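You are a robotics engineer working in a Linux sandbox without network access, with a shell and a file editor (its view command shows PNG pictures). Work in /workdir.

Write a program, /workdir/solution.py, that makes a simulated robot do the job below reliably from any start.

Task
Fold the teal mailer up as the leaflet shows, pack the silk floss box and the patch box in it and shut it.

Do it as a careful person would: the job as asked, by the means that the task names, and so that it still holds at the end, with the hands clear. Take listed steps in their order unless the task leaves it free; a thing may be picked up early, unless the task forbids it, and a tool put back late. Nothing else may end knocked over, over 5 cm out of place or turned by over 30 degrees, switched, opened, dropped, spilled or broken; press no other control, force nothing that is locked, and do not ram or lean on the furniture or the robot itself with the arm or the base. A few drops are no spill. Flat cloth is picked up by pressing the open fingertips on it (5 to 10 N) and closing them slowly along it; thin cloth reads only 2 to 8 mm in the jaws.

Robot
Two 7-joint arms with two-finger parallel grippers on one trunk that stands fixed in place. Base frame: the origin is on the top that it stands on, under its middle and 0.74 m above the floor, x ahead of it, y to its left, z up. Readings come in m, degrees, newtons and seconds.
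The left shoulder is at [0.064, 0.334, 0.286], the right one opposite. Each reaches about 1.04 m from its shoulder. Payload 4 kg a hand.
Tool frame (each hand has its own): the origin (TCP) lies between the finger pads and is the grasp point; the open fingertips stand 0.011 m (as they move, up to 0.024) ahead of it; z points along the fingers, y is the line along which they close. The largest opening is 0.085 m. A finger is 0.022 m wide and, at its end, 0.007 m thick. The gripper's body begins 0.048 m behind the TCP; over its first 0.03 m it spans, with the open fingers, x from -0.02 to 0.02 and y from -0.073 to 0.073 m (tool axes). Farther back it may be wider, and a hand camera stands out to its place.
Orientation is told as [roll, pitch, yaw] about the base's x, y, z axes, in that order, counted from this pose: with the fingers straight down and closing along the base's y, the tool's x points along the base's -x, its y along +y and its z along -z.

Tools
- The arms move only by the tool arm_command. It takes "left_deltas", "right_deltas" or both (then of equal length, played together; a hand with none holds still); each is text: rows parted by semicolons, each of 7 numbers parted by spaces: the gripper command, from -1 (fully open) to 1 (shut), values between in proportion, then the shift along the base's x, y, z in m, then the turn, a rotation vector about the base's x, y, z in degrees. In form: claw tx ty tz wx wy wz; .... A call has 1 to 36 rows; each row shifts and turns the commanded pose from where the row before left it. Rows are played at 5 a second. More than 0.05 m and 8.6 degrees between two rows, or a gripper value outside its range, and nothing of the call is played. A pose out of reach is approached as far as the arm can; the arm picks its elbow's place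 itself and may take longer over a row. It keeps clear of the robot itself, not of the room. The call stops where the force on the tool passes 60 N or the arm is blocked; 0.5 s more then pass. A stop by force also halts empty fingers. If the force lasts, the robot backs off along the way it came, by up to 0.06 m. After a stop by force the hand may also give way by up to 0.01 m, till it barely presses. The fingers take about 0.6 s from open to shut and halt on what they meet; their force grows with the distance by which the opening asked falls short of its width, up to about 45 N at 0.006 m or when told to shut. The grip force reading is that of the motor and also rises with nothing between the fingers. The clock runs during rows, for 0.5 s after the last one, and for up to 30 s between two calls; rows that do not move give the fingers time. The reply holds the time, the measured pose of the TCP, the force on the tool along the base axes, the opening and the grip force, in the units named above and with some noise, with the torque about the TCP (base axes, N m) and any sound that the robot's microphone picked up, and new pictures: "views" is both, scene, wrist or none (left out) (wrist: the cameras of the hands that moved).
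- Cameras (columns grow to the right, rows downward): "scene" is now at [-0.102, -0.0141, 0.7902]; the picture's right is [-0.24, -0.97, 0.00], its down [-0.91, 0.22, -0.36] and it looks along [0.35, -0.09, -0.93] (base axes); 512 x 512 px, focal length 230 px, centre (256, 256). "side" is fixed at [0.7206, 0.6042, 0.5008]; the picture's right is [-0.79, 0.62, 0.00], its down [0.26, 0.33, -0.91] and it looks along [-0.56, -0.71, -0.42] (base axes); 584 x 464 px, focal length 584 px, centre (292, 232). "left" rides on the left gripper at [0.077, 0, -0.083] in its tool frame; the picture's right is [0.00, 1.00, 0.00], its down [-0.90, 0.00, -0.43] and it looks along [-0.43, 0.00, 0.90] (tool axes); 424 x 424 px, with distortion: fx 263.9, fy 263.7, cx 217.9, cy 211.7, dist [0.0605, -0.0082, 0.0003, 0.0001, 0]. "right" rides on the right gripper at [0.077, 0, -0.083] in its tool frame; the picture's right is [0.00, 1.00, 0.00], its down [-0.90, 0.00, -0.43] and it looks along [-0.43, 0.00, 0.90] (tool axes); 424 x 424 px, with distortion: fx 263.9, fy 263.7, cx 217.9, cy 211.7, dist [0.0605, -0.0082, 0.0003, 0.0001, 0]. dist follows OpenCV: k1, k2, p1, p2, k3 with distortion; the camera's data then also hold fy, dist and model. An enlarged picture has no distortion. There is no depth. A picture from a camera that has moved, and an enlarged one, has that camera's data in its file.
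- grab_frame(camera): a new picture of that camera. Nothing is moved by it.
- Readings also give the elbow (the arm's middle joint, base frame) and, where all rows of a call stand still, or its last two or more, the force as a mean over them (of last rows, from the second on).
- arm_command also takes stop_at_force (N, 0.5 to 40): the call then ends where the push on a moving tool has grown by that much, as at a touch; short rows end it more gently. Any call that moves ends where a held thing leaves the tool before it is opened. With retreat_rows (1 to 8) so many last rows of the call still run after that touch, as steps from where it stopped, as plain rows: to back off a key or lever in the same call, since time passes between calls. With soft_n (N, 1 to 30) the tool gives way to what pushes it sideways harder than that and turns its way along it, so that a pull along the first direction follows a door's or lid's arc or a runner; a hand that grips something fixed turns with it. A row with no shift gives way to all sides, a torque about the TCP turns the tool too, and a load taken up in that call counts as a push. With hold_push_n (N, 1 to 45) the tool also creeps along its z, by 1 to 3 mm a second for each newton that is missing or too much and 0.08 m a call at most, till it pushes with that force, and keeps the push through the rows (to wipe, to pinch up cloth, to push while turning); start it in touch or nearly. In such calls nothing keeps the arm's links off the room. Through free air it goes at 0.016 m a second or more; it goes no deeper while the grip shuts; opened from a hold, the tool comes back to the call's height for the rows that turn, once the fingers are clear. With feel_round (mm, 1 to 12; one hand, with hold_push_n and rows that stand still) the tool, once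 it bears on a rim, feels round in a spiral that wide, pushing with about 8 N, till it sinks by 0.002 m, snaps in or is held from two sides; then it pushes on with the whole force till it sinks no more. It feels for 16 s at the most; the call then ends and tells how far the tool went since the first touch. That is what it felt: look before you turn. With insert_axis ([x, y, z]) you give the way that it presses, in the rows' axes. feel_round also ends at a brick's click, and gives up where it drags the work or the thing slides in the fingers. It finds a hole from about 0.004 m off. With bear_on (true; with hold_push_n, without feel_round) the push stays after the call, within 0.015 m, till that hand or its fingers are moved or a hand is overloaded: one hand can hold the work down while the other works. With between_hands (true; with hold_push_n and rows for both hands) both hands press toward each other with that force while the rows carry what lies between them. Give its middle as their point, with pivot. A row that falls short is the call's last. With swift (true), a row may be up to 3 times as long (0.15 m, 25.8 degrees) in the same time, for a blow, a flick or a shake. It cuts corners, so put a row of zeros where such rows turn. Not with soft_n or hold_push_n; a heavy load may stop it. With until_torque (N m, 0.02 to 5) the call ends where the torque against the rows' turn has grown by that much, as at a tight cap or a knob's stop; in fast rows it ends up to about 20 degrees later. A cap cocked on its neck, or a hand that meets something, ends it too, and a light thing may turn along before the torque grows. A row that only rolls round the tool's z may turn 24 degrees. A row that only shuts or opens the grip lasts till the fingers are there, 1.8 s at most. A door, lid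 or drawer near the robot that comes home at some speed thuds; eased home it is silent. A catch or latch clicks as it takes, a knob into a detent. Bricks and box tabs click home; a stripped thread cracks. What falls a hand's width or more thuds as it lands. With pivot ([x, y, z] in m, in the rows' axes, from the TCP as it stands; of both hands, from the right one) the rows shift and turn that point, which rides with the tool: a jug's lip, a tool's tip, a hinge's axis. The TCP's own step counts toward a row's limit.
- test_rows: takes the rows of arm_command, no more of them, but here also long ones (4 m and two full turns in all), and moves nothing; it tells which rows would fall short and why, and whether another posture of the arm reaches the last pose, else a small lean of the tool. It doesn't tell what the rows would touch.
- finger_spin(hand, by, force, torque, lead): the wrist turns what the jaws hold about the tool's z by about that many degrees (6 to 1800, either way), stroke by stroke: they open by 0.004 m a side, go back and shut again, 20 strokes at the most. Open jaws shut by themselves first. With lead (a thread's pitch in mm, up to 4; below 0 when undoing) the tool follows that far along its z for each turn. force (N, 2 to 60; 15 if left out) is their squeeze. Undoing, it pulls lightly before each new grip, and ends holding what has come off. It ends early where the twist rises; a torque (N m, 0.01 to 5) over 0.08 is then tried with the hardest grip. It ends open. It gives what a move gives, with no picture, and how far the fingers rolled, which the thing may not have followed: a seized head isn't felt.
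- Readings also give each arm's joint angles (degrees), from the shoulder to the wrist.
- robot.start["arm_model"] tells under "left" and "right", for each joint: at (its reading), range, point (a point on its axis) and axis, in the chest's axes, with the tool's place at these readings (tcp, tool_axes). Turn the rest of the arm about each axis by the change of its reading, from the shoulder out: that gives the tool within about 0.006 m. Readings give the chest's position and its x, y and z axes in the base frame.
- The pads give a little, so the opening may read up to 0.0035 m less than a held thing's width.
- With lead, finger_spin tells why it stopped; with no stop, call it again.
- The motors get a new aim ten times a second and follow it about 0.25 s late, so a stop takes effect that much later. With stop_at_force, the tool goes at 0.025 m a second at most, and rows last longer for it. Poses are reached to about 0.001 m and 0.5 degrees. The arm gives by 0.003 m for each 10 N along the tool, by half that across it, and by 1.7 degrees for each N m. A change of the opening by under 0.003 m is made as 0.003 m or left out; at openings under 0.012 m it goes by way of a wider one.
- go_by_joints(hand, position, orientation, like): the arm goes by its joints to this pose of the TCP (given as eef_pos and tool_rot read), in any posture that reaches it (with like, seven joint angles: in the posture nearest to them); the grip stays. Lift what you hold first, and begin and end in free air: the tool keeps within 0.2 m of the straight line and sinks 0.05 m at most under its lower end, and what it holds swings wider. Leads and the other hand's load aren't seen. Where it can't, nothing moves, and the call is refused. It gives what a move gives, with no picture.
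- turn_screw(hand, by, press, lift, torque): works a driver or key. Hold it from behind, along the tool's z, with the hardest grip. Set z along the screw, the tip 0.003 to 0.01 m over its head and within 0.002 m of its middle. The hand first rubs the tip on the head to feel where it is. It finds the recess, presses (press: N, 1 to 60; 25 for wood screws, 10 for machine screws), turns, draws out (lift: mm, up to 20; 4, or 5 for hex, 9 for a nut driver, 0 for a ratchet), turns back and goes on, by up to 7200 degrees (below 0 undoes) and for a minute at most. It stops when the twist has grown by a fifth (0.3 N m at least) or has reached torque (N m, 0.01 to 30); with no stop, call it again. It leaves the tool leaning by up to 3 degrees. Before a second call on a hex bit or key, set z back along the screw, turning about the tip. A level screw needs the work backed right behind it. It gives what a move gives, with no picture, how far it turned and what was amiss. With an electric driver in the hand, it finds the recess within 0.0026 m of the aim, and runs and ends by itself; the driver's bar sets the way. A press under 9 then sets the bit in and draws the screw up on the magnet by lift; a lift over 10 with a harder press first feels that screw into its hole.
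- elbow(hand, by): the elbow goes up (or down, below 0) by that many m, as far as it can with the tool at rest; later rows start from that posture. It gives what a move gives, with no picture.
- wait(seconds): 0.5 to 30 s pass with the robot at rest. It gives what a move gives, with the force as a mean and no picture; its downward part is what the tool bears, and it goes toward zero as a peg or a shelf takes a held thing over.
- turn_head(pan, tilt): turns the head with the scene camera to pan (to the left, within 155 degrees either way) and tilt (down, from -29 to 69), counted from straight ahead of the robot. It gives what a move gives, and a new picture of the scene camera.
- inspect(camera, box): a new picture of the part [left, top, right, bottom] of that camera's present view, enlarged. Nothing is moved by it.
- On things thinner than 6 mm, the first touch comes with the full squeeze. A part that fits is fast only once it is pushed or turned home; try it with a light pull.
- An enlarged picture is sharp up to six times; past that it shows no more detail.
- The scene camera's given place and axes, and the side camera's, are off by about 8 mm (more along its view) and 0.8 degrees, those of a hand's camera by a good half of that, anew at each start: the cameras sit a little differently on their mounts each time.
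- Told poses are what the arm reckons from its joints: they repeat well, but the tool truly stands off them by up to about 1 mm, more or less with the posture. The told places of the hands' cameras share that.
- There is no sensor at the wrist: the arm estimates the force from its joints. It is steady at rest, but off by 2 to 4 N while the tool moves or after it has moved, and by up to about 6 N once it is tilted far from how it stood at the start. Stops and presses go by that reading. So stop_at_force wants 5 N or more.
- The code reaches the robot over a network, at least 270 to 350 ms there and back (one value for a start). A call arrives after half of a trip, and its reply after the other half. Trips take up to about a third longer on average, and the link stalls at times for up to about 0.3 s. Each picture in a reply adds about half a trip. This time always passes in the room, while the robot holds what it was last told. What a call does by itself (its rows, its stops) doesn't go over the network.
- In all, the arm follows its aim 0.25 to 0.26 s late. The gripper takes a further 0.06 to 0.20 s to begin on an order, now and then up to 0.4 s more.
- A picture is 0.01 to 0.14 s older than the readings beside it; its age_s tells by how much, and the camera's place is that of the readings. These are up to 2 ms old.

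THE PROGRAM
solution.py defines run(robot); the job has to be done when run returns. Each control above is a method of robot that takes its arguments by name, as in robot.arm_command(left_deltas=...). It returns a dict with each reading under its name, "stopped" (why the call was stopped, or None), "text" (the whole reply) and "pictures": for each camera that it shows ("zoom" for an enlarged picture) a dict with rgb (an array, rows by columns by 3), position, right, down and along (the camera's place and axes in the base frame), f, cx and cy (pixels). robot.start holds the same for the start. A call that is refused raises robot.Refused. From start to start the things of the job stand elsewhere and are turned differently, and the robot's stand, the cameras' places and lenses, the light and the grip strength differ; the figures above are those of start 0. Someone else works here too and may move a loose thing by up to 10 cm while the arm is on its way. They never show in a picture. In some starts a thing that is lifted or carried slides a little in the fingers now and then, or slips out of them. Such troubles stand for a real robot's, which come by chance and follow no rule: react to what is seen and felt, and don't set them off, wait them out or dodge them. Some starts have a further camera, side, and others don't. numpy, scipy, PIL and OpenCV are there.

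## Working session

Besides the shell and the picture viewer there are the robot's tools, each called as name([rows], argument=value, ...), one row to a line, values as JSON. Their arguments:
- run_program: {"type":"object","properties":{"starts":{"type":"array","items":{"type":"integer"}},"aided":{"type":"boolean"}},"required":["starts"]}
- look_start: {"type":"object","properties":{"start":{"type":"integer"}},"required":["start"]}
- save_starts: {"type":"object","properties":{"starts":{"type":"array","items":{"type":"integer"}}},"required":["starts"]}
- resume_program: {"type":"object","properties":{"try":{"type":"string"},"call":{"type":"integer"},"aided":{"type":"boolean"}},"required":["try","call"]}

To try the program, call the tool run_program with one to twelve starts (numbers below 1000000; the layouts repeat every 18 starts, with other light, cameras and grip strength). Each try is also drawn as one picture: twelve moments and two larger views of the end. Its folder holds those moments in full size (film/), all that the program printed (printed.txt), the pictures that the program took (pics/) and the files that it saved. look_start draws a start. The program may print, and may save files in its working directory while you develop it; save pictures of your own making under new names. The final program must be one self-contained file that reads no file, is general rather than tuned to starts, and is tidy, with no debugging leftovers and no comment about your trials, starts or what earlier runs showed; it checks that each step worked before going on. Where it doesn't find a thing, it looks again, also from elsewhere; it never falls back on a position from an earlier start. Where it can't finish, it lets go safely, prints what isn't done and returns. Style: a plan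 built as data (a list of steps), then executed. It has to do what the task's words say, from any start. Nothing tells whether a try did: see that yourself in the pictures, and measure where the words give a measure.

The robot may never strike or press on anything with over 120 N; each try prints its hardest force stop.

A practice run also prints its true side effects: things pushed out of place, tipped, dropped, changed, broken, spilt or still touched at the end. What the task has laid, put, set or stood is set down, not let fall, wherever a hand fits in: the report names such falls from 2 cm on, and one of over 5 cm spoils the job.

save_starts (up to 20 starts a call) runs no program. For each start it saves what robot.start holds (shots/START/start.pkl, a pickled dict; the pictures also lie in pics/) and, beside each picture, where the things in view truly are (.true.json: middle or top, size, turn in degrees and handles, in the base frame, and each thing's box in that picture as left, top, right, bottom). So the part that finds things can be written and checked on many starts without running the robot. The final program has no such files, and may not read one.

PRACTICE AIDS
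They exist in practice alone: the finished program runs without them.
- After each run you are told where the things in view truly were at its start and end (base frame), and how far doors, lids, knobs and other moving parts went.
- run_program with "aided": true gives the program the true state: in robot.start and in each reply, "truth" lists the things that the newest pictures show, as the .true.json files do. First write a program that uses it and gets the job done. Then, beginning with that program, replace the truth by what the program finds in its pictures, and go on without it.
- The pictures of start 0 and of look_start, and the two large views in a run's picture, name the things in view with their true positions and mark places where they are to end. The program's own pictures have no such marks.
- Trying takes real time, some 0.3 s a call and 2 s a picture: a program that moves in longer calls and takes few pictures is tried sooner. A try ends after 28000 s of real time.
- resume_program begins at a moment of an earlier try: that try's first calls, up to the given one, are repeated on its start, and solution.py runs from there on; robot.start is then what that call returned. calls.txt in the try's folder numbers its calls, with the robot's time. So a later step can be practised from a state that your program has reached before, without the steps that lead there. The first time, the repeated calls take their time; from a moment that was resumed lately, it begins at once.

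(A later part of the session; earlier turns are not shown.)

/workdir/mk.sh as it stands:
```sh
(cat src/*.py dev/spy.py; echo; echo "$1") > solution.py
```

```bash
cd /workdir && cat src/g_front.py src/h_side.py src/i_lid.py src/j_pack.py src/k_shut.py
```

```text
# ---------------------------------------------------------------- the front wall and the ears

def front_flap(mailer, x):
    return Flap(mailer.at(x, -HALF_WIDTH), -mailer.y, 0.056)


def lift_front_wall(job, s):
    mailer, x = job.mailer, s * 0.062
    flick(job, "front", front_flap(mailer, x),
          [mailer.at(x + dx, y, CARD) for dx in (0, 0.012, -0.012) for y in (0.0, 0.015)])


def crease_front_wall(job):
    mailer = job.mailer
    crease_wall(job, "front",
                ((sweep_path(flap, mailer.folds["front"], aside, 30),
                  [mailer.at(s * (0.035 + apart), y, CARD) for y in (0.018, 0.026)])
                 for apart in (0.03, 0.05, 0.07, 0.09) for s in SIDES
                 for flap in [front_flap(mailer, s * 0.035)] for aside in asides(flap)[:3]),
                [mailer.folded({"front": angle}) for angle in (60, 90, 120, 150)])


def finger_points(R, gap=0.0, fingers=SIDES):
    """Points along the edges of the fingers, from the point between their tips."""
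    backs = np.arange(0, 0.05, 0.004)
    thick = np.interp(backs, (0, 0.017, 0.03, 0.05), (PAD_THICKNESS, 0.007, 0.014, 0.031))
    return np.array([R @ [i * PAD_WIDTH / 2, j * (gap / 2 + out), -back] for i in SIDES
                     for j in fingers for back, out in [(0, 0), *zip(backs, thick)]])


def ear_path(mailer, name, first, last):
    """The shut fingertips push an ear round, till it nearly lies against its wall.

    On the way the hand's attitude goes from `first` to `last`."""
    wall_side, s = 1 if name[0] == "back ear" else -1, name[1]
    path = []
    for t in np.linspace(mailer.folds[name], 170, 15):
        R = turn(turn_between(first, last) * np.clip(t / 110, 0, 1)) @ first
        fingers = finger_points(R) + 0.014 * R[:, 2]
        now = mailer.folded({name: t})
        _, upward, inward = now.placings()[name][0].T
        lead = (fingers[fingers @ upward * wall_side < 0.013] @ inward).max()
        touch = now.on(name, s * (EAR_X + 0.03), wall_side * (HALF_WIDTH + 0.03), -CARD / 2)
        path.append(tip_at(touch - lead * inward + 0.014 * R[:, 2], R))
    behind = shifted(path[0], 0.008 * wall_side * mailer.y)
    return [shifted(behind, 0.03 * s * mailer.x + 0.05 * UP),
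            shifted(behind, 0.03 * s * mailer.x), behind] + path


def fold_ear(job, name):
    mailer, s = job.mailer, name[1]
    spots = [mailer.at(-s * x, y, CARD) for x in (0.045, 0.06) for y in (0, -0.015)]

    def toward(slant):
        return s * cos(slant) * mailer.x - sin(slant) * mailer.y

    if name[0] == "front ear":
        turns = [[attitude(toward(camera), amount * toward(60))] * 2
                 for amount in (0, 12) for camera in (0, 90)]
    else:
        turns = [(attitude(toward(10), 45 * toward(slant)), attitude(toward(80), 22 * toward(70)))
                 for slant in (30, 42, 54)]
    options = ((ear_path(mailer, name, first, last), spots) for first, last in turns)
    with holding(job, options, [mailer]) as (side, path):
        job.rig.move(side, path[:10], 0.015)
        job.rig.move(side, path[10:], 0.008)
        dbg(job,'peak',side) #DBG
        job.rig.move(side, path[-2:8:-1], 0.015)
        job.rig.withdraw(side, 0.01 * s * mailer.x + 0.06 * UP)
        wall = PANELS[name].parent
        job.expect({name: 86, wall: min(mailer.folds[wall], 75)})


# ---------------------------------------------------------------- the side walls

LID_PARTS = ("lid", "tuck", ("wing", 1), ("wing", -1))


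def side_folds(s, outer, top, inner):
    return {("outer", s): outer, ("top", s): top, ("inner", s): inner}


def lift_inner_wall(job, s):
    mailer, y = job.mailer, -0.022
    flick(job, ("inner", s),
          Flap(mailer.at(s * (INNER_X - TOP / 2), y), s * mailer.x, INNER + TOP / 2),
          [mailer.at(s * x, y, CARD) for x in (0.12, 0.11, 0.10)])


def holding_far_end(job, s, paths, distances):
    """Hold the mailer down so far beyond its middle, or by the other side wall once that stands."""
    mailer = job.mailer
    spots = [mailer.at(-s * x, y, CARD) for x in distances for y in (0, -0.015)]
    if mailer.folds["outer", -s] > 80:
        spots = [mailer.at(-s * RIM_X, y, RIM_Z) for y in (0, -0.015)]
    return holding(job, ((path, spots) for path in paths),
                   [mailer, mailer.folded(side_folds(s, 90, 50, 40))], mailer.spheres(LID_PARTS))


def strip_path(mailer, s, y, aside):
    """The shut fingertips raise the side wall, take it again lower down and wipe over its top.

    Under load they only ever slide toward the free edge; the other way they would stick."""
    flap = Flap(mailer.at(s * HALF_LENGTH, y), s * mailer.x, WALL)
    path = []
    for outer, give, depth in ((0, 0, 0.013), (4, 12, 0.022), (25, 14, 0.019), (45, 14, 0.015),
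                               (62, 14, 0.012), (76, 14, 0.009), (55, 8, 0.011), (28, 0, 0.012)):
        folds = side_folds(s, outer, mailer.folds["top", s] + give / 2, mailer.folds["inner", s] + give)
        edge = mailer.folded(folds).on(("inner", s), s * (INNER_X + INNER), y, -CARD / 2)
        path.append(bearing_pose(flap, np.array([(edge - flap.crease) @ flap.outward, edge[2]]),
                                 sum(folds.values()), depth, 30, aside))
    return from_outside(flap, path) + [
        flap_pose(flap, x - HALF_LENGTH, z, lean, aside) for x, z, lean in (
            (0.170, 0.042, 30), (0.138, 0.042, 30), (0.120, 0.057, 25), (0.100, 0.066, 10),
            (0.083, 0.069, 0), (0.074, 0.067, 0), (0.067, 0.062, 0), (0.063, 0.055, 0))]


def crease_strip(job, s):
    """Crease the strip on top of a side wall; else the inner wall's crease would take all the bend."""
    rig, mailer = job.rig, job.mailer
    paths = (strip_path(mailer, s, y, -aside * mailer.y)
             for aside in (10, 18, 26) for y in (-0.01, -0.02))
    with holding_far_end(job, s, paths, (0.055, 0.045)) as (side, path):
        rig.move(side, path[:-4], 0.012)
        rig.move(side, path[-4:], 0.005)
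        rig.wait(15)
        dbg(job,'held',side) #DBG
        rig.move(side, [path[-4], shifted(path[-6], 0.02 * s * mailer.x)], 0.012)
        job.expect(side_folds(s, 50, 55, 28))


def astride(mailer, s, aside, x, z, gap, lean=0):
    """The hand astride a side wall, with the tip of its outer finger at (x, z)."""
    R = turn(cross(UP, s * mailer.x) * lean) @ attitude(-mailer.y, -aside * mailer.y)
    return standing(mailer.at(s * (x - gap / 2 * cos(lean)), 0, z), R, gap)


def roll_path(mailer, s, aside):
    """The inner finger wipes the inner wall over and down while the outer one backs the wall."""
    return [astride(mailer, s, aside, *place) for place in (
        (0.185, 0.10, 0.045, 20), (0.18, 0.045, 0.045, 20), (0.125, 0.047, 0.045, 20),
        (0.088, 0.045, 0.045, 20), (0.087, 0.03, 0.037, 10), (0.087, 0.005, 0.032),
        (0.086, 0.007, 0.016), (RIM_X, 0.008, 0))]


def roll_side_wall(job, s):
    """Roll the inner wall over the ears and push its tab into the floor."""
    rig, mailer = job.rig, job.mailer
    paths = (roll_path(mailer, s, aside) for aside in (16, 22, 12))
    with holding_far_end(job, s, paths, (0.11, 0.125)) as (side, path):
        rig.move(side, path[:2], 0.012)
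        rig.move(side, path[2:] + path[-1:] * 2, 0.005)
        dbg(job,'squeezed',side) #DBG
        squeezed = rig.measured(side)
        rig.move(side, [squeezed._replace(gap=0.0125)] * 5)
        rig.withdraw(side, LEVEL, 0.03)
        rig.withdraw(side, 0.07 * UP)
        on_top = standing(flat(tip_of(squeezed)) - 0.0015 * s * mailer.x + RIM_Z * UP, squeezed.R)
        rig.move(side, [shifted(on_top, 0.015 * UP)] * 3)
        rig.move(side, [shifted(on_top, -0.008 * UP)] * 2, 0.004)
        dbg(job,'pressed',side) #DBG
        rig.withdraw(side, 0.04 * UP)
        job.expect({(name, s): 90 for name in ("outer", "top", "inner", "front ear", "back ear")})


# ---------------------------------------------------------------- wings, tuck flap and lid

def rim_spots(mailer, s):
    return [mailer.at(s * RIM_X, y, RIM_Z) for y in (0, -0.015)]


def wing_path(mailer, s, first, last):
    """The shut fingertips push a wing round till it lies against the lid, which gives a little."""
    path = []
    sweep = [(t, 9 * cos(t) - 6 * (t > 150)) for t in np.linspace(mailer.folds["wing", s], 172, 15)]
    for t, lid in sweep + [(174, -17)]:
        R = turn(turn_between(first, last) * np.clip(t / 110, 0, 1)) @ first
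        now = mailer.folded({("wing", s): t, "lid": lid + mailer.folds["lid"]})
        inward, fingers = now.placings()["wing", s][0][:, 2], finger_points(R)
        lead = (fingers[fingers @ R[:, 2] > -0.022] @ inward).max()
        path.append(tip_at(now.on(("wing", s), s * 0.107, 0.152, -CARD / 2) - lead * inward, R))
    behind = shifted(path[0], 0.022 * mailer.y)
    return [shifted(behind, 0.06 * UP), behind] + path


def fold_wing(job, s):
    rig, mailer = job.rig, job.mailer

    def toward(slant):
        return s * cos(slant) * mailer.x - sin(slant) * mailer.y

    options = ((wing_path(mailer, s, attitude(toward(0), lean * toward(20)),
                          attitude(toward(90), 38 * toward(slant))), rim_spots(mailer, -s))
               for lean in (8, 18) for slant in (80, 65))
    with holding(job, options, [mailer]) as (side, path):
        rig.move(side, path[:12], 0.012)
        rig.move(side, path[12:], 0.006)
        rig.wait(4)
        dbg(job,'held',side) #DBG
        rig.move(side, path[-2:7:-1], 0.012)
        rig.withdraw(side, 0.015 * s * mailer.x + 0.06 * UP)
        job.expect({("wing", s): 95})


def lid_states(mailer, lid, tuck, count=9):
    """The mailer on its way to these folds of lid and tuck flap."""
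    return [mailer.folded({"lid": a, "tuck": b}) for a, b in
            np.linspace((mailer.folds["lid"], mailer.folds["tuck"]), (lid, tuck), count)]


def far_rim_spots(mailer):
    return rim_spots(mailer, np.sign(mailer.x[0]))


def crease_tuck(job):
    """Crease the tuck flap, and with it lean the lid back so that a hand fits into the mailer."""
    rig, mailer = job.rig, job.mailer
    states = lid_states(mailer, -76, 115)
    rest = mailer.folded({"lid": -38, "tuck": 58})

    def path_for(facing, slant):
        grip = partial(pinch_pose, name="tuck", x=0, y=TUCK_END - 0.022, facing=facing, slant=slant)
        around = grip(mailer, gap=0.05)
        return [backed_off(around, 0.05), around] + [grip(state, gap=0) for state in states + [rest]]

    options = ((path_for(facing, slant), far_rim_spots(mailer))
               for slant in (0, 12, -12) for facing in SIDES)
    with holding(job, options, states) as (side, path):
        rig.move(side, path[:2] + path[1:2] * 2)
        rig.move(side, path[2:-1], 0.008)
        dbg(job,'peak',side) #DBG
        rig.wait(5)
        rig.move(side, path[-1:], 0.008)
        rig.withdraw(side, LEVEL, 0.04)
        rig.withdraw(side, -0.05 * path[-1].R[:, 2])
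        job.mailer = rest


# ---------------------------------------------------------------- the two boxes

GRIP_HEIGHT = 0.005         # of the fingertips over the underside of a box that they hold
OPEN_FOR_BOX = 0.078
WORK_WIDTH = 0.31           # the folding takes up the table so far to either side
TABLE_REACH = 0.6           # the table goes on at least so far to either side of the blank


def grips(box, leans):
    """Ways to take a box by its sides, near one end: the pose, and the way to that end."""
    length, width, height = box.size
    for lean, end, facing in itertools.product(leans, SIDES, SIDES):
        along = end * box.axes[:, 0]
        spot = box.middle + (0.5 * length - 0.028) * along + (GRIP_HEIGHT - height / 2) * UP
        yield standing(spot, attitude(facing * along, lean * along), width), along


def carried(pose, box, place):
    """The pose in which a hand that took a box in this pose has it at a place."""
    spin = place.axes @ box.axes.T
    return Pose(place.middle + spin @ (pose.p - box.middle), spin @ pose.R, pose.gap)


def packing_path(mailer, box, grip, along, way, support):
    """Lower a box into the mailer as far as the walls let the fingers in.

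    It is tipped so that its free end comes down on the support, at that height."""
    length, width, height = box.size
    level = turn((azimuth_of(way * mailer.x) - azimuth_of(along)) * UP)
    for tilt in range(15):
        axes = turn(cross(way * mailer.x, UP) * tilt) @ level @ box.axes
        rise = support + 0.001 + length / 2 * sin(tilt) + height / 2 * cos(tilt)
        pose = carried(grip, box, box._replace(middle=mailer.at(0, 0.0005, rise), axes=axes))
        fingers = tip_of(pose) + finger_points(pose.R, width + 0.008) - mailer.middle
        short = RIM_Z - fingers[abs(fingers @ mailer.y) > HALF_WIDTH - 0.002, 2].min()
        if short <= 0:
            break
    return [shifted(pose, (max(short, 0) + up) * UP - ahead * mailer.y)
            for up, ahead in ((0.17, 0.03), (0.08, 0.02), (0.045, 0.005), (0, 0))]


def packing_options(mailer, box, support):
    for grip, along in grips(box, (12, 0, -12)):
        yield grip, (packing_path(mailer, box, grip, along, way, support) for way in SIDES)


def table_options(box, spots):
    def paths(grip, spot):
        for spin in (0, 45, -45, 90, -90, 135, -135, 180):
            place = box._replace(middle=spot + box.size[2] / 2 * UP, axes=turn(spin * UP) @ box.axes)
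            yield [shifted(carried(grip, box, place), up * UP) for up in (0.08, 0.02, 0.0005)]

    for spot in spots:
        for grip, _ in grips(box, (0, -12, 12, -22, 22, -32, 32, 42)):
            yield grip, paths(grip, spot)


def find_carry(job, name, options):
    """The first grip and path to set a box down that one hand can do: (hand, grip, path), or None."""
    rig, box = job.rig, job.boxes[name]
    others, flaps = job.things(without=name), job.mailer.spheres(LID_PARTS[1:])
    for grip, paths in options:
        reach = [shifted(grip, up * UP)._replace(gap=OPEN_FOR_BOX) for up in (0, 0.08)]
        sides = [side for side in HANDS if rig.fits(side, reach, others, room=0.006, alone=True)]
        for path, side in itertools.product(paths if sides else (), sides):
            if (rig.fits(side, path, room=0.012, alone=True)
                    and rig.fits(side, path, flaps, room=0.003, alone=True)):
                return side, grip, path
    return None


def reach_for(job, name, options):
    """Bring a hand over a box, which is looked at again from there: (hand, grip, path), or None."""
    rig = job.rig
    looked = None
    for _ in range(4):
        found = find_carry(job, name, options(job.boxes[name]))
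        if not found:
            return None
        side, grip, path = found
        above = shifted(grip, 0.08 * UP)._replace(gap=OPEN_FOR_BOX)
        if looked == side and rig.is_near(side, above, 0.025):
            return found
        rig.make_room(side, [above, grip] + path, job.things())
        rig.go(side, above, job.things())
        job.look_closely(name, side)
        looked = side
    raise Failure(f"the {name} does not stay where it is seen")


def carry(job, name, side, grip, path):
    """Take a box, check that it is held, and set it down at the end of a path."""
    rig, box, others = job.rig, job.boxes[name], job.things(without=name)
    print('box',name,side,grip.R[:,2].round(2),path[-1].R[:,2].round(2),tip_of(path[-1])) #DBG
    squeeze = [pose._replace(gap=grip.gap - 0.007) for pose in (grip, shifted(grip, 0.08 * UP), *path)]

    def move_holding(poses, step):
        rig.move(side, poses, step)
        if abs(rig.measured(side).gap - grip.gap + 0.001) > 0.0035:
            raise Failure(f"the {name} is not in the hand")

    job.unsure.add(name)
    rig.move(side, [pose._replace(gap=OPEN_FOR_BOX) for pose in squeeze[1::-1]], 0.02)
    move_holding(squeeze[:1] * 4, 0.02)
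    rig.arms[side].take(box_spheres(box), grip)
    move_holding(squeeze[1:2], 0.02)
    rig.go(side, squeeze[2], others)
    move_holding(squeeze[3:-1], 0.02)
    rig.move(side, squeeze[-1:], 0.008)
    dbg(job,'down',side) #DBG
    rig.arms[side].take(joined(), grip)
    loose = [pose._replace(gap=grip.gap + 0.008) for pose in reversed(path)]
    rig.move(side, loose[:1] * 2 + loose, 0.02)
    spin = path[-1].R @ grip.R.T
    job.boxes[name] = box._replace(middle=path[-1].p + spin @ (box.middle - grip.p),
                                   axes=turn(azimuth_of(spin @ box.axes[:, 0]) * UP))


def set_aside(job, name, spots):
    """Set a box down at the first of these spots that is free."""
    corners = np.vstack(list(job.mailer.outlines().values()))
    taken = joined(job.things(without=name), np.c_[corners, np.full(len(corners), 0.01)])
    spots = [spot for spot in spots if clearance(np.array([[*spot, 0.075]]), taken) > 0]
    found = reach_for(job, name, partial(table_options, spots=spots))
    if not found:
        raise Failure(f"no hand can move the {name}")
    carry(job, name, *found)


def is_out_of_the_way(job, name):
    return abs(box_spheres(job.boxes[name])[:, 1]).min() > WORK_WIDTH


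def clear_away(job, name):
    side = np.sign(job.boxes[name].middle[1])
    set_aside(job, name, [np.array([0.18, s * y, 0]) for y in (0.56, 0.48, 0.68, 0.39)
                          for s in (side, -side)
                          if y < 0.42 or abs(s * y - job.mailer.middle[1]) < TABLE_REACH])


def is_packed(job, name):
    mailer = job.mailer
    offset = mailer.axes.T @ (job.boxes[name].middle - mailer.middle)
    return abs(offset[0]) < 0.03 and abs(offset[1]) < 0.025


def pack(job, name):
    """Put a box in the mailer; if no upright hand can take it, it is first brought nearer."""
    support = CARD + sum(box.size[2] for other, box in job.boxes.items() if is_packed(job, other))
    found = reach_for(job, name, partial(packing_options, job.mailer, support=support))
    if found:
        carry(job, name, *found)
    else:
        y = job.mailer.middle[1]
        set_aside(job, name, [np.array([0.2, y - np.sign(y) * by, 0]) for by in (0.22, 0.3, -0.22)])


# ---------------------------------------------------------------- shutting the lid

STRADDLE = 0.037        # opening of a hand that has one finger on the lid and one on the tuck flap


def tucking_path(mailer, camera):
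    """The front finger steers the tuck flap behind the front wall; the other one bears on the lid."""
    stages = [(mailer.folds["lid"], mailer.folds["tuck"])]
    stages += [stage for stage in ((-15, 78), (15, 92), (40, 109), (50, 116), (66, 115))
               if stage[0] > stages[0][0] + 5 or stage[0] > 45]
    path = []
    for lid, tuck in np.vstack([np.linspace(a, b, 5) for a, b in zip(stages, stages[1:])]):
        now = mailer.folded({"lid": lid, "tuck": tuck})
        R = attitude(camera, -max(0, lid + tuck / 2 - 90) * mailer.y)
        inward, ahead = now.placings()["tuck"][0][:, 2], -np.sign(R[:, 1] @ mailer.y)
        touch = now.on("tuck", 0, TUCK_END - 0.021, -CARD / 2)
        path.append(tip_at(touch - abs(R[:, 1] @ inward) * PAD_THICKNESS / 2 * inward, R, STRADDLE,
                           y=ahead * (STRADDLE + PAD_THICKNESS) / 2))
    behind = shifted(path[0], -0.02 * mailer.placings()["tuck"][0][:, 2])
    return [shifted(behind, 0.05 * UP), behind] + path + [shifted(path[-1], -0.014 * mailer.y)]


def shut_lid(job):
    """The holding hand leans out of the lid's way and leaves once the tuck flap is in."""
    rig, mailer = job.rig, job.mailer
    far = np.sign(mailer.x[0]) * mailer.x
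    holder = "left" if far[1] > 0 else "right"
    side, spot = OTHER[holder], mailer.at(0, -0.012, RIM_Z) + (RIM_X + 0.0015) * far
    hold = max((poking(spot, attitude(facing * mailer.y, 42 * far)) for facing in SIDES),
               key=rig.arms[holder].slack)
    path = max((tucking_path(mailer, facing * far) for facing in SIDES),
               key=lambda path: min(map(rig.arms[side].slack, path)))
    if not (rig.fits(holder, [hold], room=-0.01, alone=True) and can_follow(rig, side, path)):
        raise Failure("the hands cannot both reach the mailer")
    hold_down(job, holder, hold)
    rig.travel(side, path[0], job.things())
    rig.move(side, path[1:], 0.008)
    dbg(job,'tucked',side) #DBG
    job.expect({"lid": 90, "tuck": 90})
    rig.withdraw(holder, 0.012 * UP)
    rig.withdraw(holder, 0.03 * UP + 0.03 * far)
    on_lid = max(tip_of(path[-1], y=s * STRADDLE / 2)[2] for s in SIDES)
    rig.move(side, [shifted(path[-1], (RIM_Z - 0.006 - on_lid) * UP)], 0.004)
    rig.wait(10)
    rig.withdraw(side, 0.06 * UP)
```

```bash
cd /workdir && cat src/l_job.py src/m_plan.py dev/spy.py dev/dry.py dev/w.py lg.sh last.sh show.py; ls dev
```

```text
# ---------------------------------------------------------------- keeping track of the work

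class Job:
    """The robot, and what it knows of the mailer and the boxes."""

    def __init__(self, robot):
        self.rig = Rig(robot)
        self.eyes = Eyes(self.rig)
        self.mailer, self.boxes = None, {}
        self.unsure = set()         # boxes that were handled since they were last seen

    def things(self, without=None):
        return joined(*([self.mailer.spheres()] if self.mailer else []),
                      *(box_spheres(box) for name, box in self.boxes.items() if name != without))

    def expect(self, folds):
        self.mailer = self.mailer.folded(folds)

    def send_hands(self, where):
        for side in sorted(HANDS, key=lambda side: -self.rig.arms[side].pose.p[2]):
            self.rig.go(side, getattr(self.rig.arms[side], where), self.things())

    def mailer_views(self, cameras=CAMERAS, margin=0.03):
        corners = np.vstack(list(self.mailer.outlines().values()))
        around = np.vstack([corners + margin * way for way in (X, -X, Y, -Y, UP)])
        return [self.eyes.snapshot(camera, around) for camera in cameras]

    def survey(self):
        """Find the blank and the boxes, and learn from the blank how the cameras truly sit."""
        rig = self.rig
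        self.send_hands("parked")
        overviews = [self.eyes.snapshot(camera) for camera in CAMERAS]
        self.mailer = find_blank(overviews)
        views, target = [], self.mailer.at(*BALANCE)
        for side, arm in rig.arms.items():
            for x, y, z, roll in ((0.30, -0.12, 0.34, -110), (0.24, 0.04, 0.38, 110)):
                eye = np.array([x, 0.7 * target[1] + arm.sign * y, z])
                poses = (looking(eye, target, heading(arm.sign * (45 + share * roll)))
                         for share in (1, 0.8, 0.6, 0.4))
                pose = next((pose for pose in poses if rig.fits(side, [pose], room=0.03, alone=True)), None)
                if pose:
                    rig.go(side, pose, self.things())
                    views += self.mailer_views([side])
            rig.go(side, arm.watching, self.things())
        self.mailer, self.eyes.errors = calibrate(views + self.mailer_views(), self.mailer)
        overviews = [corrected(view, self.eyes.errors[view.camera]) for view in overviews]
        for name in BOX_SIZES:
            self.find_box(name, overviews)

    def look(self):
        self.send_hands("watching")
        views = self.mailer_views()
        self.mailer = track_mailer(views, self.mailer)
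        for name in sorted(self.unsure):
            self.find_box(name, views)

    def confirm_mailer(self):
        """Just before it is touched, see that the mailer still is where the hands expect it."""
        if has_moved(self.mailer_views(), self.mailer):
            raise Failure("the mailer has been moved")

    def search_views(self):
        """Ever more pictures of the table, from ever more places."""
        yield [self.eyes.snapshot(camera) for camera in CAMERAS]
        for where in ("parked", "watching"):
            self.send_hands(where)
            yield [self.eyes.snapshot(camera) for camera in CAMERAS]

    def find_box(self, name, views):
        for views in itertools.chain([views], self.search_views()):
            box = spot_box(name, views, self.mailer, self.boxes)
            if box:
                self.boxes[name] = box
                self.unsure.discard(name)
                return
        raise Failure(f"the {name} is nowhere to be seen")

    def look_closely(self, name, side):
        self.unsure.add(name)
        self.find_box(name, [self.eyes.snapshot(side)])


# ---------------------------------------------------------------- the plan

# A step is tried till it is seen to be done; before each try the mailer is brought to `place`.
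Step = namedtuple("Step", "what action is_done place tries", defaults=(None, 4))


def folded_to(least, *creases):
    """A check that these creases together are folded at least so far."""
    return lambda job: sum(job.mailer.folds[name] for name in creases) >= least


def ear_steps(s):
    return [Step(f"fold a {ear} in", partial(fold_ear, name=(ear, s)), folded_to(68, (ear, s)),
                 SIDE_PLACES[s]) for ear in ("back ear", "front ear")]


def side_wall_steps(s):
    outer, top, inner = side_folds(s, 0, 0, 0)
    place = SIDE_PLACES[s]
    return [
        Step("stand the front wall straight", right_front_wall, folded_to(82, "front"), place),
        Step("stand the back wall straight", partial(draw_to, goal=place), folded_to(84, "back"), place),
        Step("lift an inner wall", partial(lift_inner_wall, s=s), folded_to(11, top, inner), place),
        Step("raise a side wall", partial(crease_strip, s=s), folded_to(105, outer, top, inner), place),
        Step("roll a side wall in and lock it", partial(roll_side_wall, s=s),
             folded_to(255, outer, top, inner), place)]


def make_plan(blank):
    """The steps, in the leaflet's order; `s` picks the mirror image that is nearer to the blank."""
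    s = min(SIDES, key=lambda s: distance_left(
        complex(*blank.at(*BALANCE)[:2]), blank.yaw, BLANK_PLACES[s]))
    return [
        *(Step(f"clear the {name} out of the way", partial(clear_away, name=name),
               partial(is_out_of_the_way, name=name)) for name in BOX_SIZES),
        Step("slide the blank within reach of both hands", partial(push_once, goal=BLANK_PLACES[s]),
             back_wall_has_room, tries=24),
        Step("lift the tuck flap", lift_tuck, folded_to(12, "tuck")),
        Step("swing the lid up", swing_lid_up, folded_to(40, "back")),
        Step("crease the back wall", crease_back_wall, folded_to(76, "back")),
        Step("lift the front wall", partial(lift_front_wall, s=s), folded_to(12, "front"),
             SIDE_PLACES[s]),
        Step("crease the front wall", crease_front_wall, folded_to(72, "front"), SIDE_PLACES[s]),
        *ear_steps(s), *ear_steps(-s), *side_wall_steps(-s), *side_wall_steps(s),
        *(Step("fold a wing of the lid in", partial(fold_wing, s=t), folded_to(88, ("wing", t)),
               SIDE_PLACES[t]) for t in (s, -s)),
        Step("crease the tuck flap", crease_tuck, folded_to(45, "tuck"), LID_PLACES[-s]),
        *(Step(f"pack the {name}", partial(pack, name=name), partial(is_packed, name=name),
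               LID_PLACES[-s], tries=6) for name in BOX_SIZES),
        Step("shut the lid", shut_lid, folded_to(86, "lid"), LID_PLACES[-s])]


def is_at(mailer, place, distance):
    return norm(mailer.middle - place.middle) + 0.0015 * abs(wrap(mailer.yaw - place.yaw)) < distance


def carry_out(job, step):
    """Try a step till it is done; after a failed try the mailer is placed more exactly."""
    for attempt in range(step.tries):
        if step.is_done(job):
            return
        print('==',step.what,job.robot.n) #DBG
        try:
            if step.place and not is_at(job.mailer, step.place, 0.008 if attempt else 0.018):
                draw_to(job, step.place)
                job.look()
            step.action(job)
        except (Failure, job.rig.robot.Refused) as trouble:
            print(f"trouble with the step '{step.what}': {trouble}")
            job.rig.let_go()
        job.look()
        dbg(job,'done') #DBG
    if not step.is_done(job):
        raise Failure(f"it did not work in {step.tries} tries")


def run(robot):
    job, undone = Job(robot), ["find the mailer and the boxes"]
    try:
        job.survey()
        plan = make_plan(job.mailer)
        plan = choose(job, plan) #DBG
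        for index, step in enumerate(plan):
            undone = [later.what for later in plan[index:]]
            carry_out(job, step)
        print("the mailer is folded, packed and shut")
    except (Failure, robot.Refused) as trouble:
        job.rig.let_go()
        print(f"stopped: {trouble}; not done: {', '.join(undone)}")
import builtins
np.set_printoptions(precision=4, suppress=True, linewidth=200)
_log=open('log.txt','w')
def print(*a): builtins.print(*a,file=_log,flush=True)
TRUE={'front wall':'front','back wall':'back','lid':'lid','tuck flap':'tuck'}
for _s,_n in((1,'right'),(-1,'left')):
    for _a,_b in(('front ear','front ear'),('back ear','back ear'),('outer wall','outer'),('wall top','top'),('inner wall','inner'),('lid wing','wing')): TRUE[_n+' '+_a]=(_b,_s)
def short(k): return k if isinstance(k,str) else ''.join(w[0] for w in k[0].split())+'+-'[k[1]<0]
class Spy:
    """wraps the robot: keeps the truth, logs odd replies"""
    def __init__(s,robot):
        s._r=robot; s.T={}; s.start=robot.start; s.Refused=robot.Refused; s.seen={}; s.n=0; s.time=0; s.take(robot.start); s.cams=dict(robot.start.get('pictures') or {})
    def take(s,r):
        s.time=r.get('time',s.time)
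        for x in r.get('truth') or []: k=x['name'].replace('teal mailer ',''); s.T[k]=x; s.seen[k]=s.n
    def __getattr__(s,k):
        f=getattr(s._r,k)
        def g(**kw):
            r=f(**kw); s.n+=1; s.take(r)
            if k=='grab_frame': s.cams.update(r['pictures'])
            if k in('arm_command','go_by_joints'):
                ex=[l[:170] for l in r['text'].split('\n') if l and not l.startswith(('left_','right_','time','chest','head')) and 'joints allow' not in l and 'as was asked' not in l]
                if ex: print('   !',s.n,ex)
            return r
        return g
    def mailer(s):
        m=s.T['teal mailer']
        return Mailer(m['centre'],m['yaw'],{v:s.T[k]['now'] for k,v in TRUE.items() if k in s.T})
    def text(s):
        m=s.T['teal mailer']
        return ' '.join('%s=%.0f%s'%(short(v),s.T[k]['now'],'?'*(s.seen[k]<s.n)) for k,v in TRUE.items() if k in s.T and abs(s.T[k]['now'])>1.5)+' | %s %.0f %s'%(m['centre'],m['yaw'],m['tilt'] or '')
    def zoom(s,cam,p,size=0.3):
        if cam not in s.cams: s.grab_frame(camera=cam)
        c=s.cams[cam]
        d=np.array(p)-c['position']; z=d@c['along']; u=c['cx']+c['f']*(d@c['right'])/z; v=c['cy']+c['f']*(d@c['down'])/z; r=c['f']*size/2/z
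        H,W=c['rgb'].shape[:2]
        return s.inspect(camera=cam,box=[int(max(0,u-r)),int(max(0,v-r)),int(min(W,u+r)),int(min(H,v+r))])
def dbg(job,tag,side=None):
    r=job.rig; e=''
    if side and PEEK[0]=='hand': job.robot.inspect(camera=side,box=[62,100,372,410])
    elif side and PEEK[0]: job.robot.zoom(PEEK[0],job.mailer.at(*PEEK[1]),PEEK[2])
    if side: e='lag %s gap %.4f'%((job.mailer.axes.T@r.lag(side)*1e3).round(1),r.reading[side+'_finger_gap'])
    print('[%d %.0fs] %s:'%(job.robot.n,job.robot.time,tag),job.robot.text() if job.robot.T else '',e)
PEEK=[None,(0,0.03,0.04),0.4]
import pickle,time
SPY=[None]; COUNT=[0]; USE=['truth']; RANGE=[None,None,None,None]
def dump(kind,views,**k):
    pickle.dump(dict(kind=kind,views=[tuple(v._replace(rgb=cv2.imencode('.png',v.rgb)[1])) for v in views],T=dict(SPY[0].T),seen={n:SPY[0].n-v for n,v in SPY[0].seen.items()},n=SPY[0].n,**k),open('d%03d_%s.pkl'%(COUNT[0],kind),'wb')); COUNT[0]+=1
def raw(m): return (m.middle,m.yaw,m.folds)
def true_mailer(guess=None,age=4):
    s=SPY[0]; m=s.mailer()
    return Mailer(m.middle,m.yaw,{**(guess.folds if guess else {}),**{v:s.T[k]['now'] for k,v in TRUE.items() if k in s.T and s.seen[k]>s.n-age}})
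def true_box(n,age=4):
    s=SPY[0]
    return Box(np.array(s.T[n]['centre']),turn(s.T[n]['yaw']*UP),BOX_SIZES[n]) if n in s.T and s.seen[n]>s.n-age else None
def find_blank(views): dump('find',views); return true_mailer()
def calibrate(views,m): dump('cal',views,guess=raw(m)); return true_mailer(),{c:np.zeros(6) for c in CAMERAS}
def track_mailer(views,m): dump('track',views,guess=raw(m)); return true_mailer(m)
def has_moved(views,m):
    dump('confirm',views,guess=raw(m)); t=true_mailer(m)
    if not is_at(t,m,0.008): print('MOVED',t.middle,t.yaw,m.middle,m.yaw); return True
def spot_box(name,views,m,boxes):
    dump('box',views,name=name,guess=raw(m),boxes={k:tuple(v) for k,v in boxes.items()}); b=true_box(name,4 if name in boxes else 99)
    if b and name in boxes and norm(b.middle-boxes[name].middle)>0.006: print('BOX',name,'expected',boxes[name].middle,'is',b.middle,SPY[0].T[name]['tilt'])
    return b
_Job=Job
class Job(_Job):
    def __init__(s,robot):
        s.robot=SPY[0]=Spy(robot); _Job.__init__(s,s.robot)
    def survey(s):
        if RANGE[0] is None: _Job.survey(s); return dbg(s,'surveyed')
        s.mailer=true_mailer(Mailer(LEVEL,0,RANGE[3]),99); s.look()
        s.boxes={n:true_box(n,999) for n in BOX_SIZES if true_box(n,999)}
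def choose(job,plan):
    if RANGE[2]: plan=make_plan(BLANK_PLACES[RANGE[2]])
    return plan[RANGE[0]:RANGE[1]]
BOXED={'back':90,'tuck':25,'front':90,**{(e,s):90 for e in('front ear','back ear','outer','top','inner') for s in SIDES}}
LEANED={**BOXED,'lid':-38,'tuck':58,('wing',1):100,('wing',-1):100}
import sys,time; sys.path.insert(0,'.'); sys.path.insert(0,'dev')
import solution as S, builtins
from solution import *
print=S.print=builtins.print
from mock import Mock,audit
Mock.wait=lambda s,seconds: dict(s.r)
class Dry(S._Job):
    def __init__(s,n,mailer=None):
        s.m=Mock(n); s.robot=S.SPY[0]=Spy(s.m); s.rig=Rig(s.robot); s.unsure=set(); s.mailer=mailer or s.robot.mailer(); s.report=audit(s,s.m,vars(S))
        s.boxes={n:true_box(n,99) for n in BOX_SIZES if true_box(n,99)}
    def look(s): s.send_hands('watching')
    def confirm_mailer(s): pass
    def look_closely(s,name,side): s.m.width=s.boxes[name].size[1]-0.001
S.dbg=lambda *a:None
def dry(n=9,first=None,last=None,s=None,mailer=None,setup=None):
    job=Dry(n,mailer)
    if setup: setup(job)
    job.look()
    for step in make_plan(BLANK_PLACES[s] if s else job.mailer)[first:last]:
        t=time.time(); carry_out(job,step); job.m.width=0; print('   %.1fs'%(time.time()-t),job.report())
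    return job
from dry import *
def wall(job):
    feet=[(0.295,-0.41),(0.385,-0.17),(0.39,0),(0.385,0.17),(0.295,0.41)]
    job.rig.furniture=joined(*(rod((a[0]+0.38*z+0.02,a[1],z),(b[0]+0.38*z+0.02,b[1],z),0.02) for a,b in zip(feet,feet[1:]) for z in np.arange(0.01,0.27,0.03)))
dry(int(sys.argv[1]),setup=wall if len(sys.argv)>2 else None)
sh last.sh 400 | sed 's/ *slack.*//; s/?//g' | sed -E "s/ [fb]e[+-]=(89|90|91)//g; s/o[+-]=(89|90) t[+-]=9[0-9] i[+-]=8[0-9]/W/g; s/front=(89|90) //" | cut -c1-${1:-220}
d=$(ls -d runs/* | tail -1); echo $d; cat $d/log.txt | cut -c1-${1:-260}
import cv2,numpy as np,glob,sys
# usage: show.py [run] pattern  cols size [indices]
a=sys.argv[1:]
run=sorted(glob.glob('runs/*'))[-1] if a[0]=='-' else glob.glob('runs/%s*'%a[0])[0]
fs=sorted(glob.glob(run+'/'+a[1])); cols=int(a[2]); S=int(a[3])
if len(a)>4: fs=eval('fs[%s]'%a[4]) if ':' in a[4] else [fs[int(i)] for i in a[4].split(',')]
ims=[]
for f in fs:
    im=cv2.imread(f); h,w=im.shape[:2]
    if not ims: H=int(S*h/w)
    im=cv2.resize(im,(S,H),interpolation=cv2.INTER_AREA if S<w else cv2.INTER_CUBIC)
    im=(255*(im/255.)**0.75).astype(np.uint8)
    cv2.putText(im,f.split('/')[-1][:-4],(4,14),0,0.5,(0,255,255),1); ims.append(im)
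while len(ims)%cols: ims.append(ims[0]*0)
cv2.imwrite('v/a.png',np.vstack([np.hstack(ims[i:i+cols]) for i in range(0,len(ims),cols)]))
print(len(fs))
dry.py
e1.py
e10.py
e11.py
e12.py
e13.py
e14.py
e15.py
e16.py
e17.py
e18.py
e19.py
e2.py
e3.py
e4.py
e5.py
e6.py
e7.py
e8.py
e9.py
kin.py
lib0.py
lib1.py
mock.py
r2.py
rect.py
spy.py
t.py
t_ear.py
t_front.py
t_push.py
tab.py
top.py
w.py
w2.py
x1.py
```

```bash
cd /workdir && sh mk.sh "" && cat dev/mock.py dev/r2.py dev/top.py && time python3 dev/w.py 9 2>&1 | tail -70 | cut -c1-200
```

```text
import pickle,glob,json,numpy as np
from scipy.spatial.transform import Rotation as Rot
class Mock:
    class Refused(Exception): pass
    def __init__(s,n):
        s.start=pickle.load(open(f'/workdir/shots/{n}/start.pkl','rb')); T={}
        for f in glob.glob(f'/workdir/shots/{n}/pics/*.true.json'):
            for t in json.load(open(f))['things']: T[t['name']]=t
        s.Refused=Mock.Refused; s.start['truth']=list(T.values()); s.r=dict(s.start); s.r['text']=''; s.r['truth']=[]; s.hook=None
    def arm_command(s,views=None,**k):
        for h in('left','right'):
            if h+'_deltas' not in k: continue
            a=np.array([[float(v) for v in r.split()] for r in k[h+'_deltas'].split(';')])
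            assert len(a)<=36 and np.linalg.norm(a[:,1:4],axis=1).max()<=0.05 and np.linalg.norm(a[:,4:],axis=1).max()<=8.6 and abs(a[:,0]).max()<=1
            for r in a:
                s.r[h+'_eef_pos']=s.r[h+'_eef_pos']+r[1:4]; s.r[h+'_finger_gap']=(1-r[0])*0.0425 if not (0.008>getattr(s,'width',0)-(1-r[0])*0.0425>0) else s.width
                s.r[h+'_tool_rot']=(Rot.from_rotvec(r[4:],degrees=True)*Rot.from_euler('xyz',s.r[h+'_tool_rot'],degrees=True)).as_euler('xyz',degrees=True)
                if s.hook: s.hook(h)
            s.r['time']+=0.2*len(a)+0.85
        return dict(s.r)
    def inspect(s,**k): return dict(s.r)
    def grab_frame(s,**k): return dict(s.r)
def audit(job,m,G):
    rig=job.rig; worst={'slack':(99,),'room':(99,)}
    def pose(h): return G['Pose'](np.array(m.r[h+'_eef_pos']),Rot.from_euler('xyz',m.r[h+'_tool_rot'],degrees=True).as_matrix()@G['POINTING_DOWN'],m.r[h+'_finger_gap'])
    def hook(h):
        a=rig.arms[h]; p=pose(h); j=list(m.r[h+'_joint angles']); j[6]=a.sign*a.roll(p); m.r[h+'_joint angles']=j
        worst['slack']=min(worst['slack'],(round(a.slack(p),1),h,job.robot.n,tuple(p.p.round(3).tolist())))
        worst['room']=min(worst['room'],(round(float(a.room(p,rig.obstacles(h))),3),h,job.robot.n,tuple(p.p.round(3).tolist())))
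    m.hook=hook
    def report():
        r=str(worst).replace('np.float64',''); worst.update(slack=(99,),room=(99,)); return r
    return report
import pickle,cv2,numpy as np,sys
ims=[]
K=500
for n in map(int,sys.argv[1:]):
    c=pickle.load(open(f'shots/{n}/start.pkl','rb'))['pictures']['scene']
    xs=0.75-np.arange(0,1.05*K)/K; ys=0.9-np.arange(0,1.8*K)/K
    P=np.stack([*np.meshgrid(xs,ys,indexing='ij'),np.zeros((len(xs),len(ys)))],-1)-c['position']
    z=P@c['along']; u=c['cx']+c['f']*(P@c['right'])/z; v=c['cy']+c['f']*(P@c['down'])/z
    im=cv2.remap(c['rgb'][...,::-1].copy(),np.float32(u),np.float32(v),cv2.INTER_LINEAR)
    for x in (0,0.3,0.4): cv2.line(im,(0,int((0.75-x)*K)),(2000,int((0.75-x)*K)),(0,0,255))
    for y in np.arange(-0.8,0.81,0.2): cv2.line(im,(int((0.9-y)*K),0),(int((0.9-y)*K),2000),(255,0,0))
    cv2.putText(im,str(n),(5,30),0,1,(0,255,255),2); ims.append(im)
while len(ims)%2: ims.append(ims[0]*0)
cv2.imwrite('v/a.png',np.vstack([np.hstack(ims[i:i+2]) for i in range(0,len(ims),2)]))
from dry import *
K=520
def px(p): return (int(420-p[1]*K),int(230-p[0]*K))
ims=[]
for n in range(18):
    job=Dry(n); im=np.full((300,840,3),255,np.uint8)
    for s in SIDES:
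        for m in (BLANK_PLACES[s],):
            for o in m.outlines().values(): cv2.polylines(im,[np.int32([px(p) for p in o])],True,(215,215,215),1)
        cv2.circle(im,px((0.064,s*0.334)),int(0.052*K),(90,90,90),-1)
    cv2.circle(im,px((0,0)),int(0.04*K),(90,90,90),-1)
    for o in job.mailer.outlines().values(): cv2.polylines(im,[np.int32([px(p) for p in o])],True,(130,130,0),1)
    t=''
    for (name,b),c in zip(job.boxes.items(),((0,170,190),(200,80,255))):
        cv2.fillPoly(im,[np.int32([px(b.middle+b.axes@[i*b.size[0]/2,j*b.size[1]/2,0]) for i,j in((1,1),(1,-1),(-1,-1),(-1,1))])],c)
        t+=' %s %s %.0f'%(name[0],b.middle[:2],azimuth_of(b.axes[:,0]))
    for x in (0,0.28): cv2.line(im,px((x,-1)),px((x,1)),(200,230,200))
    cv2.putText(im,str(n),(5,30),0,1,(0,0,0),2); cv2.rectangle(im,(0,0),(839,299),(0,0,0)); ims.append(im)
    print(n,job.mailer.middle[:2],job.mailer.yaw,t,[job.robot.T[k]['size'] for k in BOX_SIZES if k in job.robot.T], [a.shoulder for a in job.rig.arms.values()][0])
cv2.imwrite('v/a.png',cv2.resize(np.vstack([np.hstack(ims[i:i+3]) for i in range(0,18,3)]),None,fx=0.7,fy=0.7,interpolation=cv2.INTER_AREA))
hold left [-0.1264 -0.0079  0.0066] [-0.5  -0.28 -0.82] [ 0.6 -0.8 -0.1] work [-0.      0.1022  0.0707] [-0.35  0.46 -0.82]
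   0.9s {'slack': ((18.7), 'right', 59, (0.242, -0.032, 0.168)), 'room': (0.028, 'left', 58, (0.268, 0.228, 0.017))}
== lift the front wall 68
draw left 0 0.018
hold right [-0.0706  0.0101  0.0074] [-0.42  0.39 -0.82] [-0.8 -0.5  0.2] work [-0.062  -0.1265  0.03  ] [ 0.  0. -1.]
   2.1s {'slack': ((6.4), 'left', 70, (0.156, 0.1, 0.202)), 'room': (0.022, 'left', 78, (0.313, 0.03, 0.022))}
== crease the front wall 83
hold right [-0.0815  0.0283  0.0077] [-0.41  0.14 -0.9 ] [-0.8 -0.5  0.3] work [-0.035  -0.1223  0.0461] [-0.43 -0.25 -0.87]
   18.2s {'slack': ((5.1), 'right', 83, (0.216, -0.058, 0.06)), 'room': (0.004, 'left', 88, (0.232, 0.014, 0.033))}
== fold a back ear in 95
hold left [0.0589 0.0099 0.0081] [-0.35 -0.27 -0.9 ] [ 0.8  0.4 -0.4] work [-0.112   0.1126  0.0744] [-0.61  0.35 -0.71]
   0.9s {'slack': ((3.9), 'left', 97, (0.16, 0.083, 0.021)), 'room': (0.009, 'right', 100, (0.199, -0.028, 0.04))}
== fold a front ear in 106
hold left [ 0.065  -0.018   0.0043] [ 0.12  0.12 -0.98] [-0.5  0.9  0. ] work [-0.1319 -0.0825  0.0666] [ 0.  0. -1.]
TIGHT left -0.003 [0.2667 0.1879 0.3236] [0.1701 0.0923 0.0582]
   4.4s {'slack': ((4.5), 'left', 109, (0.17, 0.092, 0.019)), 'room': (0.006, 'right', 112, (0.242, -0.001, 0.042))}
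== fold a back ear in 119
draw left 0 0.038
hold right [-0.0465 -0.0051  0.0081] [-0.41  0.14 -0.9 ] [ 0.8 -0.5 -0.4] work [0.112  0.1126 0.0744] [-0.61 -0.35 -0.71]
   1.3s {'slack': ((10.7), 'left', 129, (0.148, 0.106, 0.042)), 'room': (0.001, 'left', 130, (0.208, 0.03, 0.04))}
== fold a front ear in 136
hold right [-0.0452 -0.006   0.0094] [-0.5   0.28 -0.82] [ 0.7 -0.4 -0.6] work [ 0.1301 -0.0925  0.0586] [ 0.  0. -1.]
   0.9s {'slack': ((12.6), 'left', 140, (0.27, 0.044, 0.047)), 'room': (0.013, 'left', 141, (0.25, -0.004, 0.045))}
== stand the front wall straight 147
   0.0s {'slack': ((14.4), 'left', 149, (0.23, -0.053, 0.044)), 'room': (0.074, 'left', 148, (0.239, -0.058, 0.044))}
== stand the back wall straight 153
draw right 0 0.038
   0.1s {'slack': ((24.0), 'right', 153, (0.207, -0.105, 0.287)), 'room': (0.065, 'right', 154, (0.122, 0.01, 0.188))}
== lift an inner wall 159
hold right [ 0.1163 -0.018   0.0057] [-0.35  0.27 -0.9 ] [-0.5 -0.9 -0.1] work [ 0.2237 -0.022   0.03  ] [ 0.  0. -1.]
   1.0s {'slack': ((2.8), 'left', 163, (0.321, 0.153, 0.022)), 'room': (0.011, 'left', 163, (0.311, 0.135, 0.022))}
== raise a side wall 168
hold right [-0.0453  0.0104  0.0065] [-0.27  0.14 -0.95] [ 0.8 -0.5 -0.3] work [ 0.2197 -0.01    0.0475] [-0.51 -0.26 -0.82]
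   1.4s {'slack': ((8.6), 'right', 170, (0.165, -0.067, 0.021)), 'room': (0.006, 'left', 174, (0.242, 0.025, 0.08))}
== roll a side wall in and lock it 180
hold right [-0.1354 -0.0114  0.0072] [-0.44  0.   -0.9 ] [-0.4 -0.9  0.2] work [ 0.1639 -0.      0.1122] [-0.4  -0.15 -0.9 ]
   0.8s {'slack': ((7.0), 'right', 182, (0.143, -0.153, 0.02)), 'room': (0.024, 'left', 185, (0.231, 0.028, 0.031))}
   0.0s {'slack': (99,), 'room': (99,)}
   0.0s {'slack': (99,), 'room': (99,)}
== lift an inner wall 195
draw right 0 0.059
hold left [-0.1163 -0.018   0.0057] [-0.35 -0.27 -0.9 ] [-0.5  0.9 -0.1] work [-0.2237 -0.022   0.03  ] [ 0.  0. -1.]
   1.6s {'slack': ((2.8), 'right', 205, (0.321, -0.153, 0.022)), 'room': (0.011, 'right', 205, (0.311, -0.135, 0.022))}
== raise a side wall 210
hold left [ 0.0878 -0.0111  0.0627] [-0.41 -0.14 -0.9 ] [-0.5  0.9  0.1] work [-0.2197 -0.01    0.0475] [-0.51  0.26 -0.82]
   0.5s {'slack': ((9.9), 'left', 212, (0.166, 0.115, 0.076)), 'room': (0.021, 'right', 216, (0.242, -0.025, 0.08))}
== roll a side wall in and lock it 222
hold left [ 0.0814 -0.0051  0.0649] [-0.41 -0.14 -0.9 ] [ 0.8  0.5 -0.4] work [-0.1639 -0.      0.1122] [-0.4   0.15 -0.9 ]
   0.6s {'slack': ((10.6), 'left', 224, (0.164, 0.107, 0.078)), 'room': (0.019, 'right', 227, (0.231, -0.028, 0.031))}
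== fold a wing of the lid in 237
hold left [ 0.0736 -0.011   0.0625] [-0.35 -0.27 -0.9 ] [-0.5  0.9 -0.1] work [-0.107   0.0635  0.1664] [-0.11  0.09 -0.99]
   0.4s {'slack': ((4.6), 'left', 239, (0.171, 0.106, 0.075)), 'room': (0.022, 'right', 242, (0.206, -0.018, 0.128))}
== fold a wing of the lid in 249
draw left 0 0.071
hold right [-0.0813 -0.0112  0.0626] [-0.5   0.28 -0.82] [-0.5 -0.9  0. ] work [0.107  0.0635 0.1664] [-0.11 -0.09 -0.99]
   0.9s {'slack': ((10.4), 'right', 257, (0.171, -0.113, 0.074)), 'room': (0.035, 'left', 260, (0.21, 0.018, 0.127))}
== crease the tuck flap 267
draw right 0 0.045
hold left [ 0.0761 -0.0122  0.0628] [-0.31 -0.48 -0.82] [-0.9  0.5  0. ] work [0.     0.0043 0.2188] [-0.39  0.23 -0.89]
   1.5s {'slack': ((8.2), 'left', 275, (0.246, 0.132, 0.074)), 'room': (0.017, 'right', 278, (0.106, 0.108, 0.124))}
== pack the silk floss box 286
box silk floss box left [-0.09 -0.19 -0.98] [-0.02 -0.03 -1.  ] [0.2017 0.0813 0.0245]
   0.3s {'slack': ((2.6), 'left', 292, (0.202, 0.082, 0.046)), 'room': (0.004, 'left', 292, (0.202, 0.082, 0.046))}
== pack the patch box 295
box patch box left [-0.11 -0.36 -0.93] [-0.11 -0.36 -0.93] [ 0.2042 -0.1461  0.0096]
== pack the patch box 304
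box patch box left [ 0.06  0.2  -0.98] [ 0.08  0.14 -0.99] [0.1823 0.0477 0.0303]
   0.6s {'slack': ((2.1), 'left', 296, (0.19, 0.411, 0.028)), 'room': (-0.001, 'left', 301, (0.206, -0.139, 0.029))}
== shut the lid 315
   0.3s {'slack': ((8.9), 'left', 317, (0.247, 0.136, 0.072)), 'room': (0.021, 'right', 320, (0.206, 0.051, 0.123))}
real	0m55.298s
user	0m53.961s
sys	0m0.290s
```

```bash
cd /workdir && sh mk.sh ""
```

```text
(no output)
```

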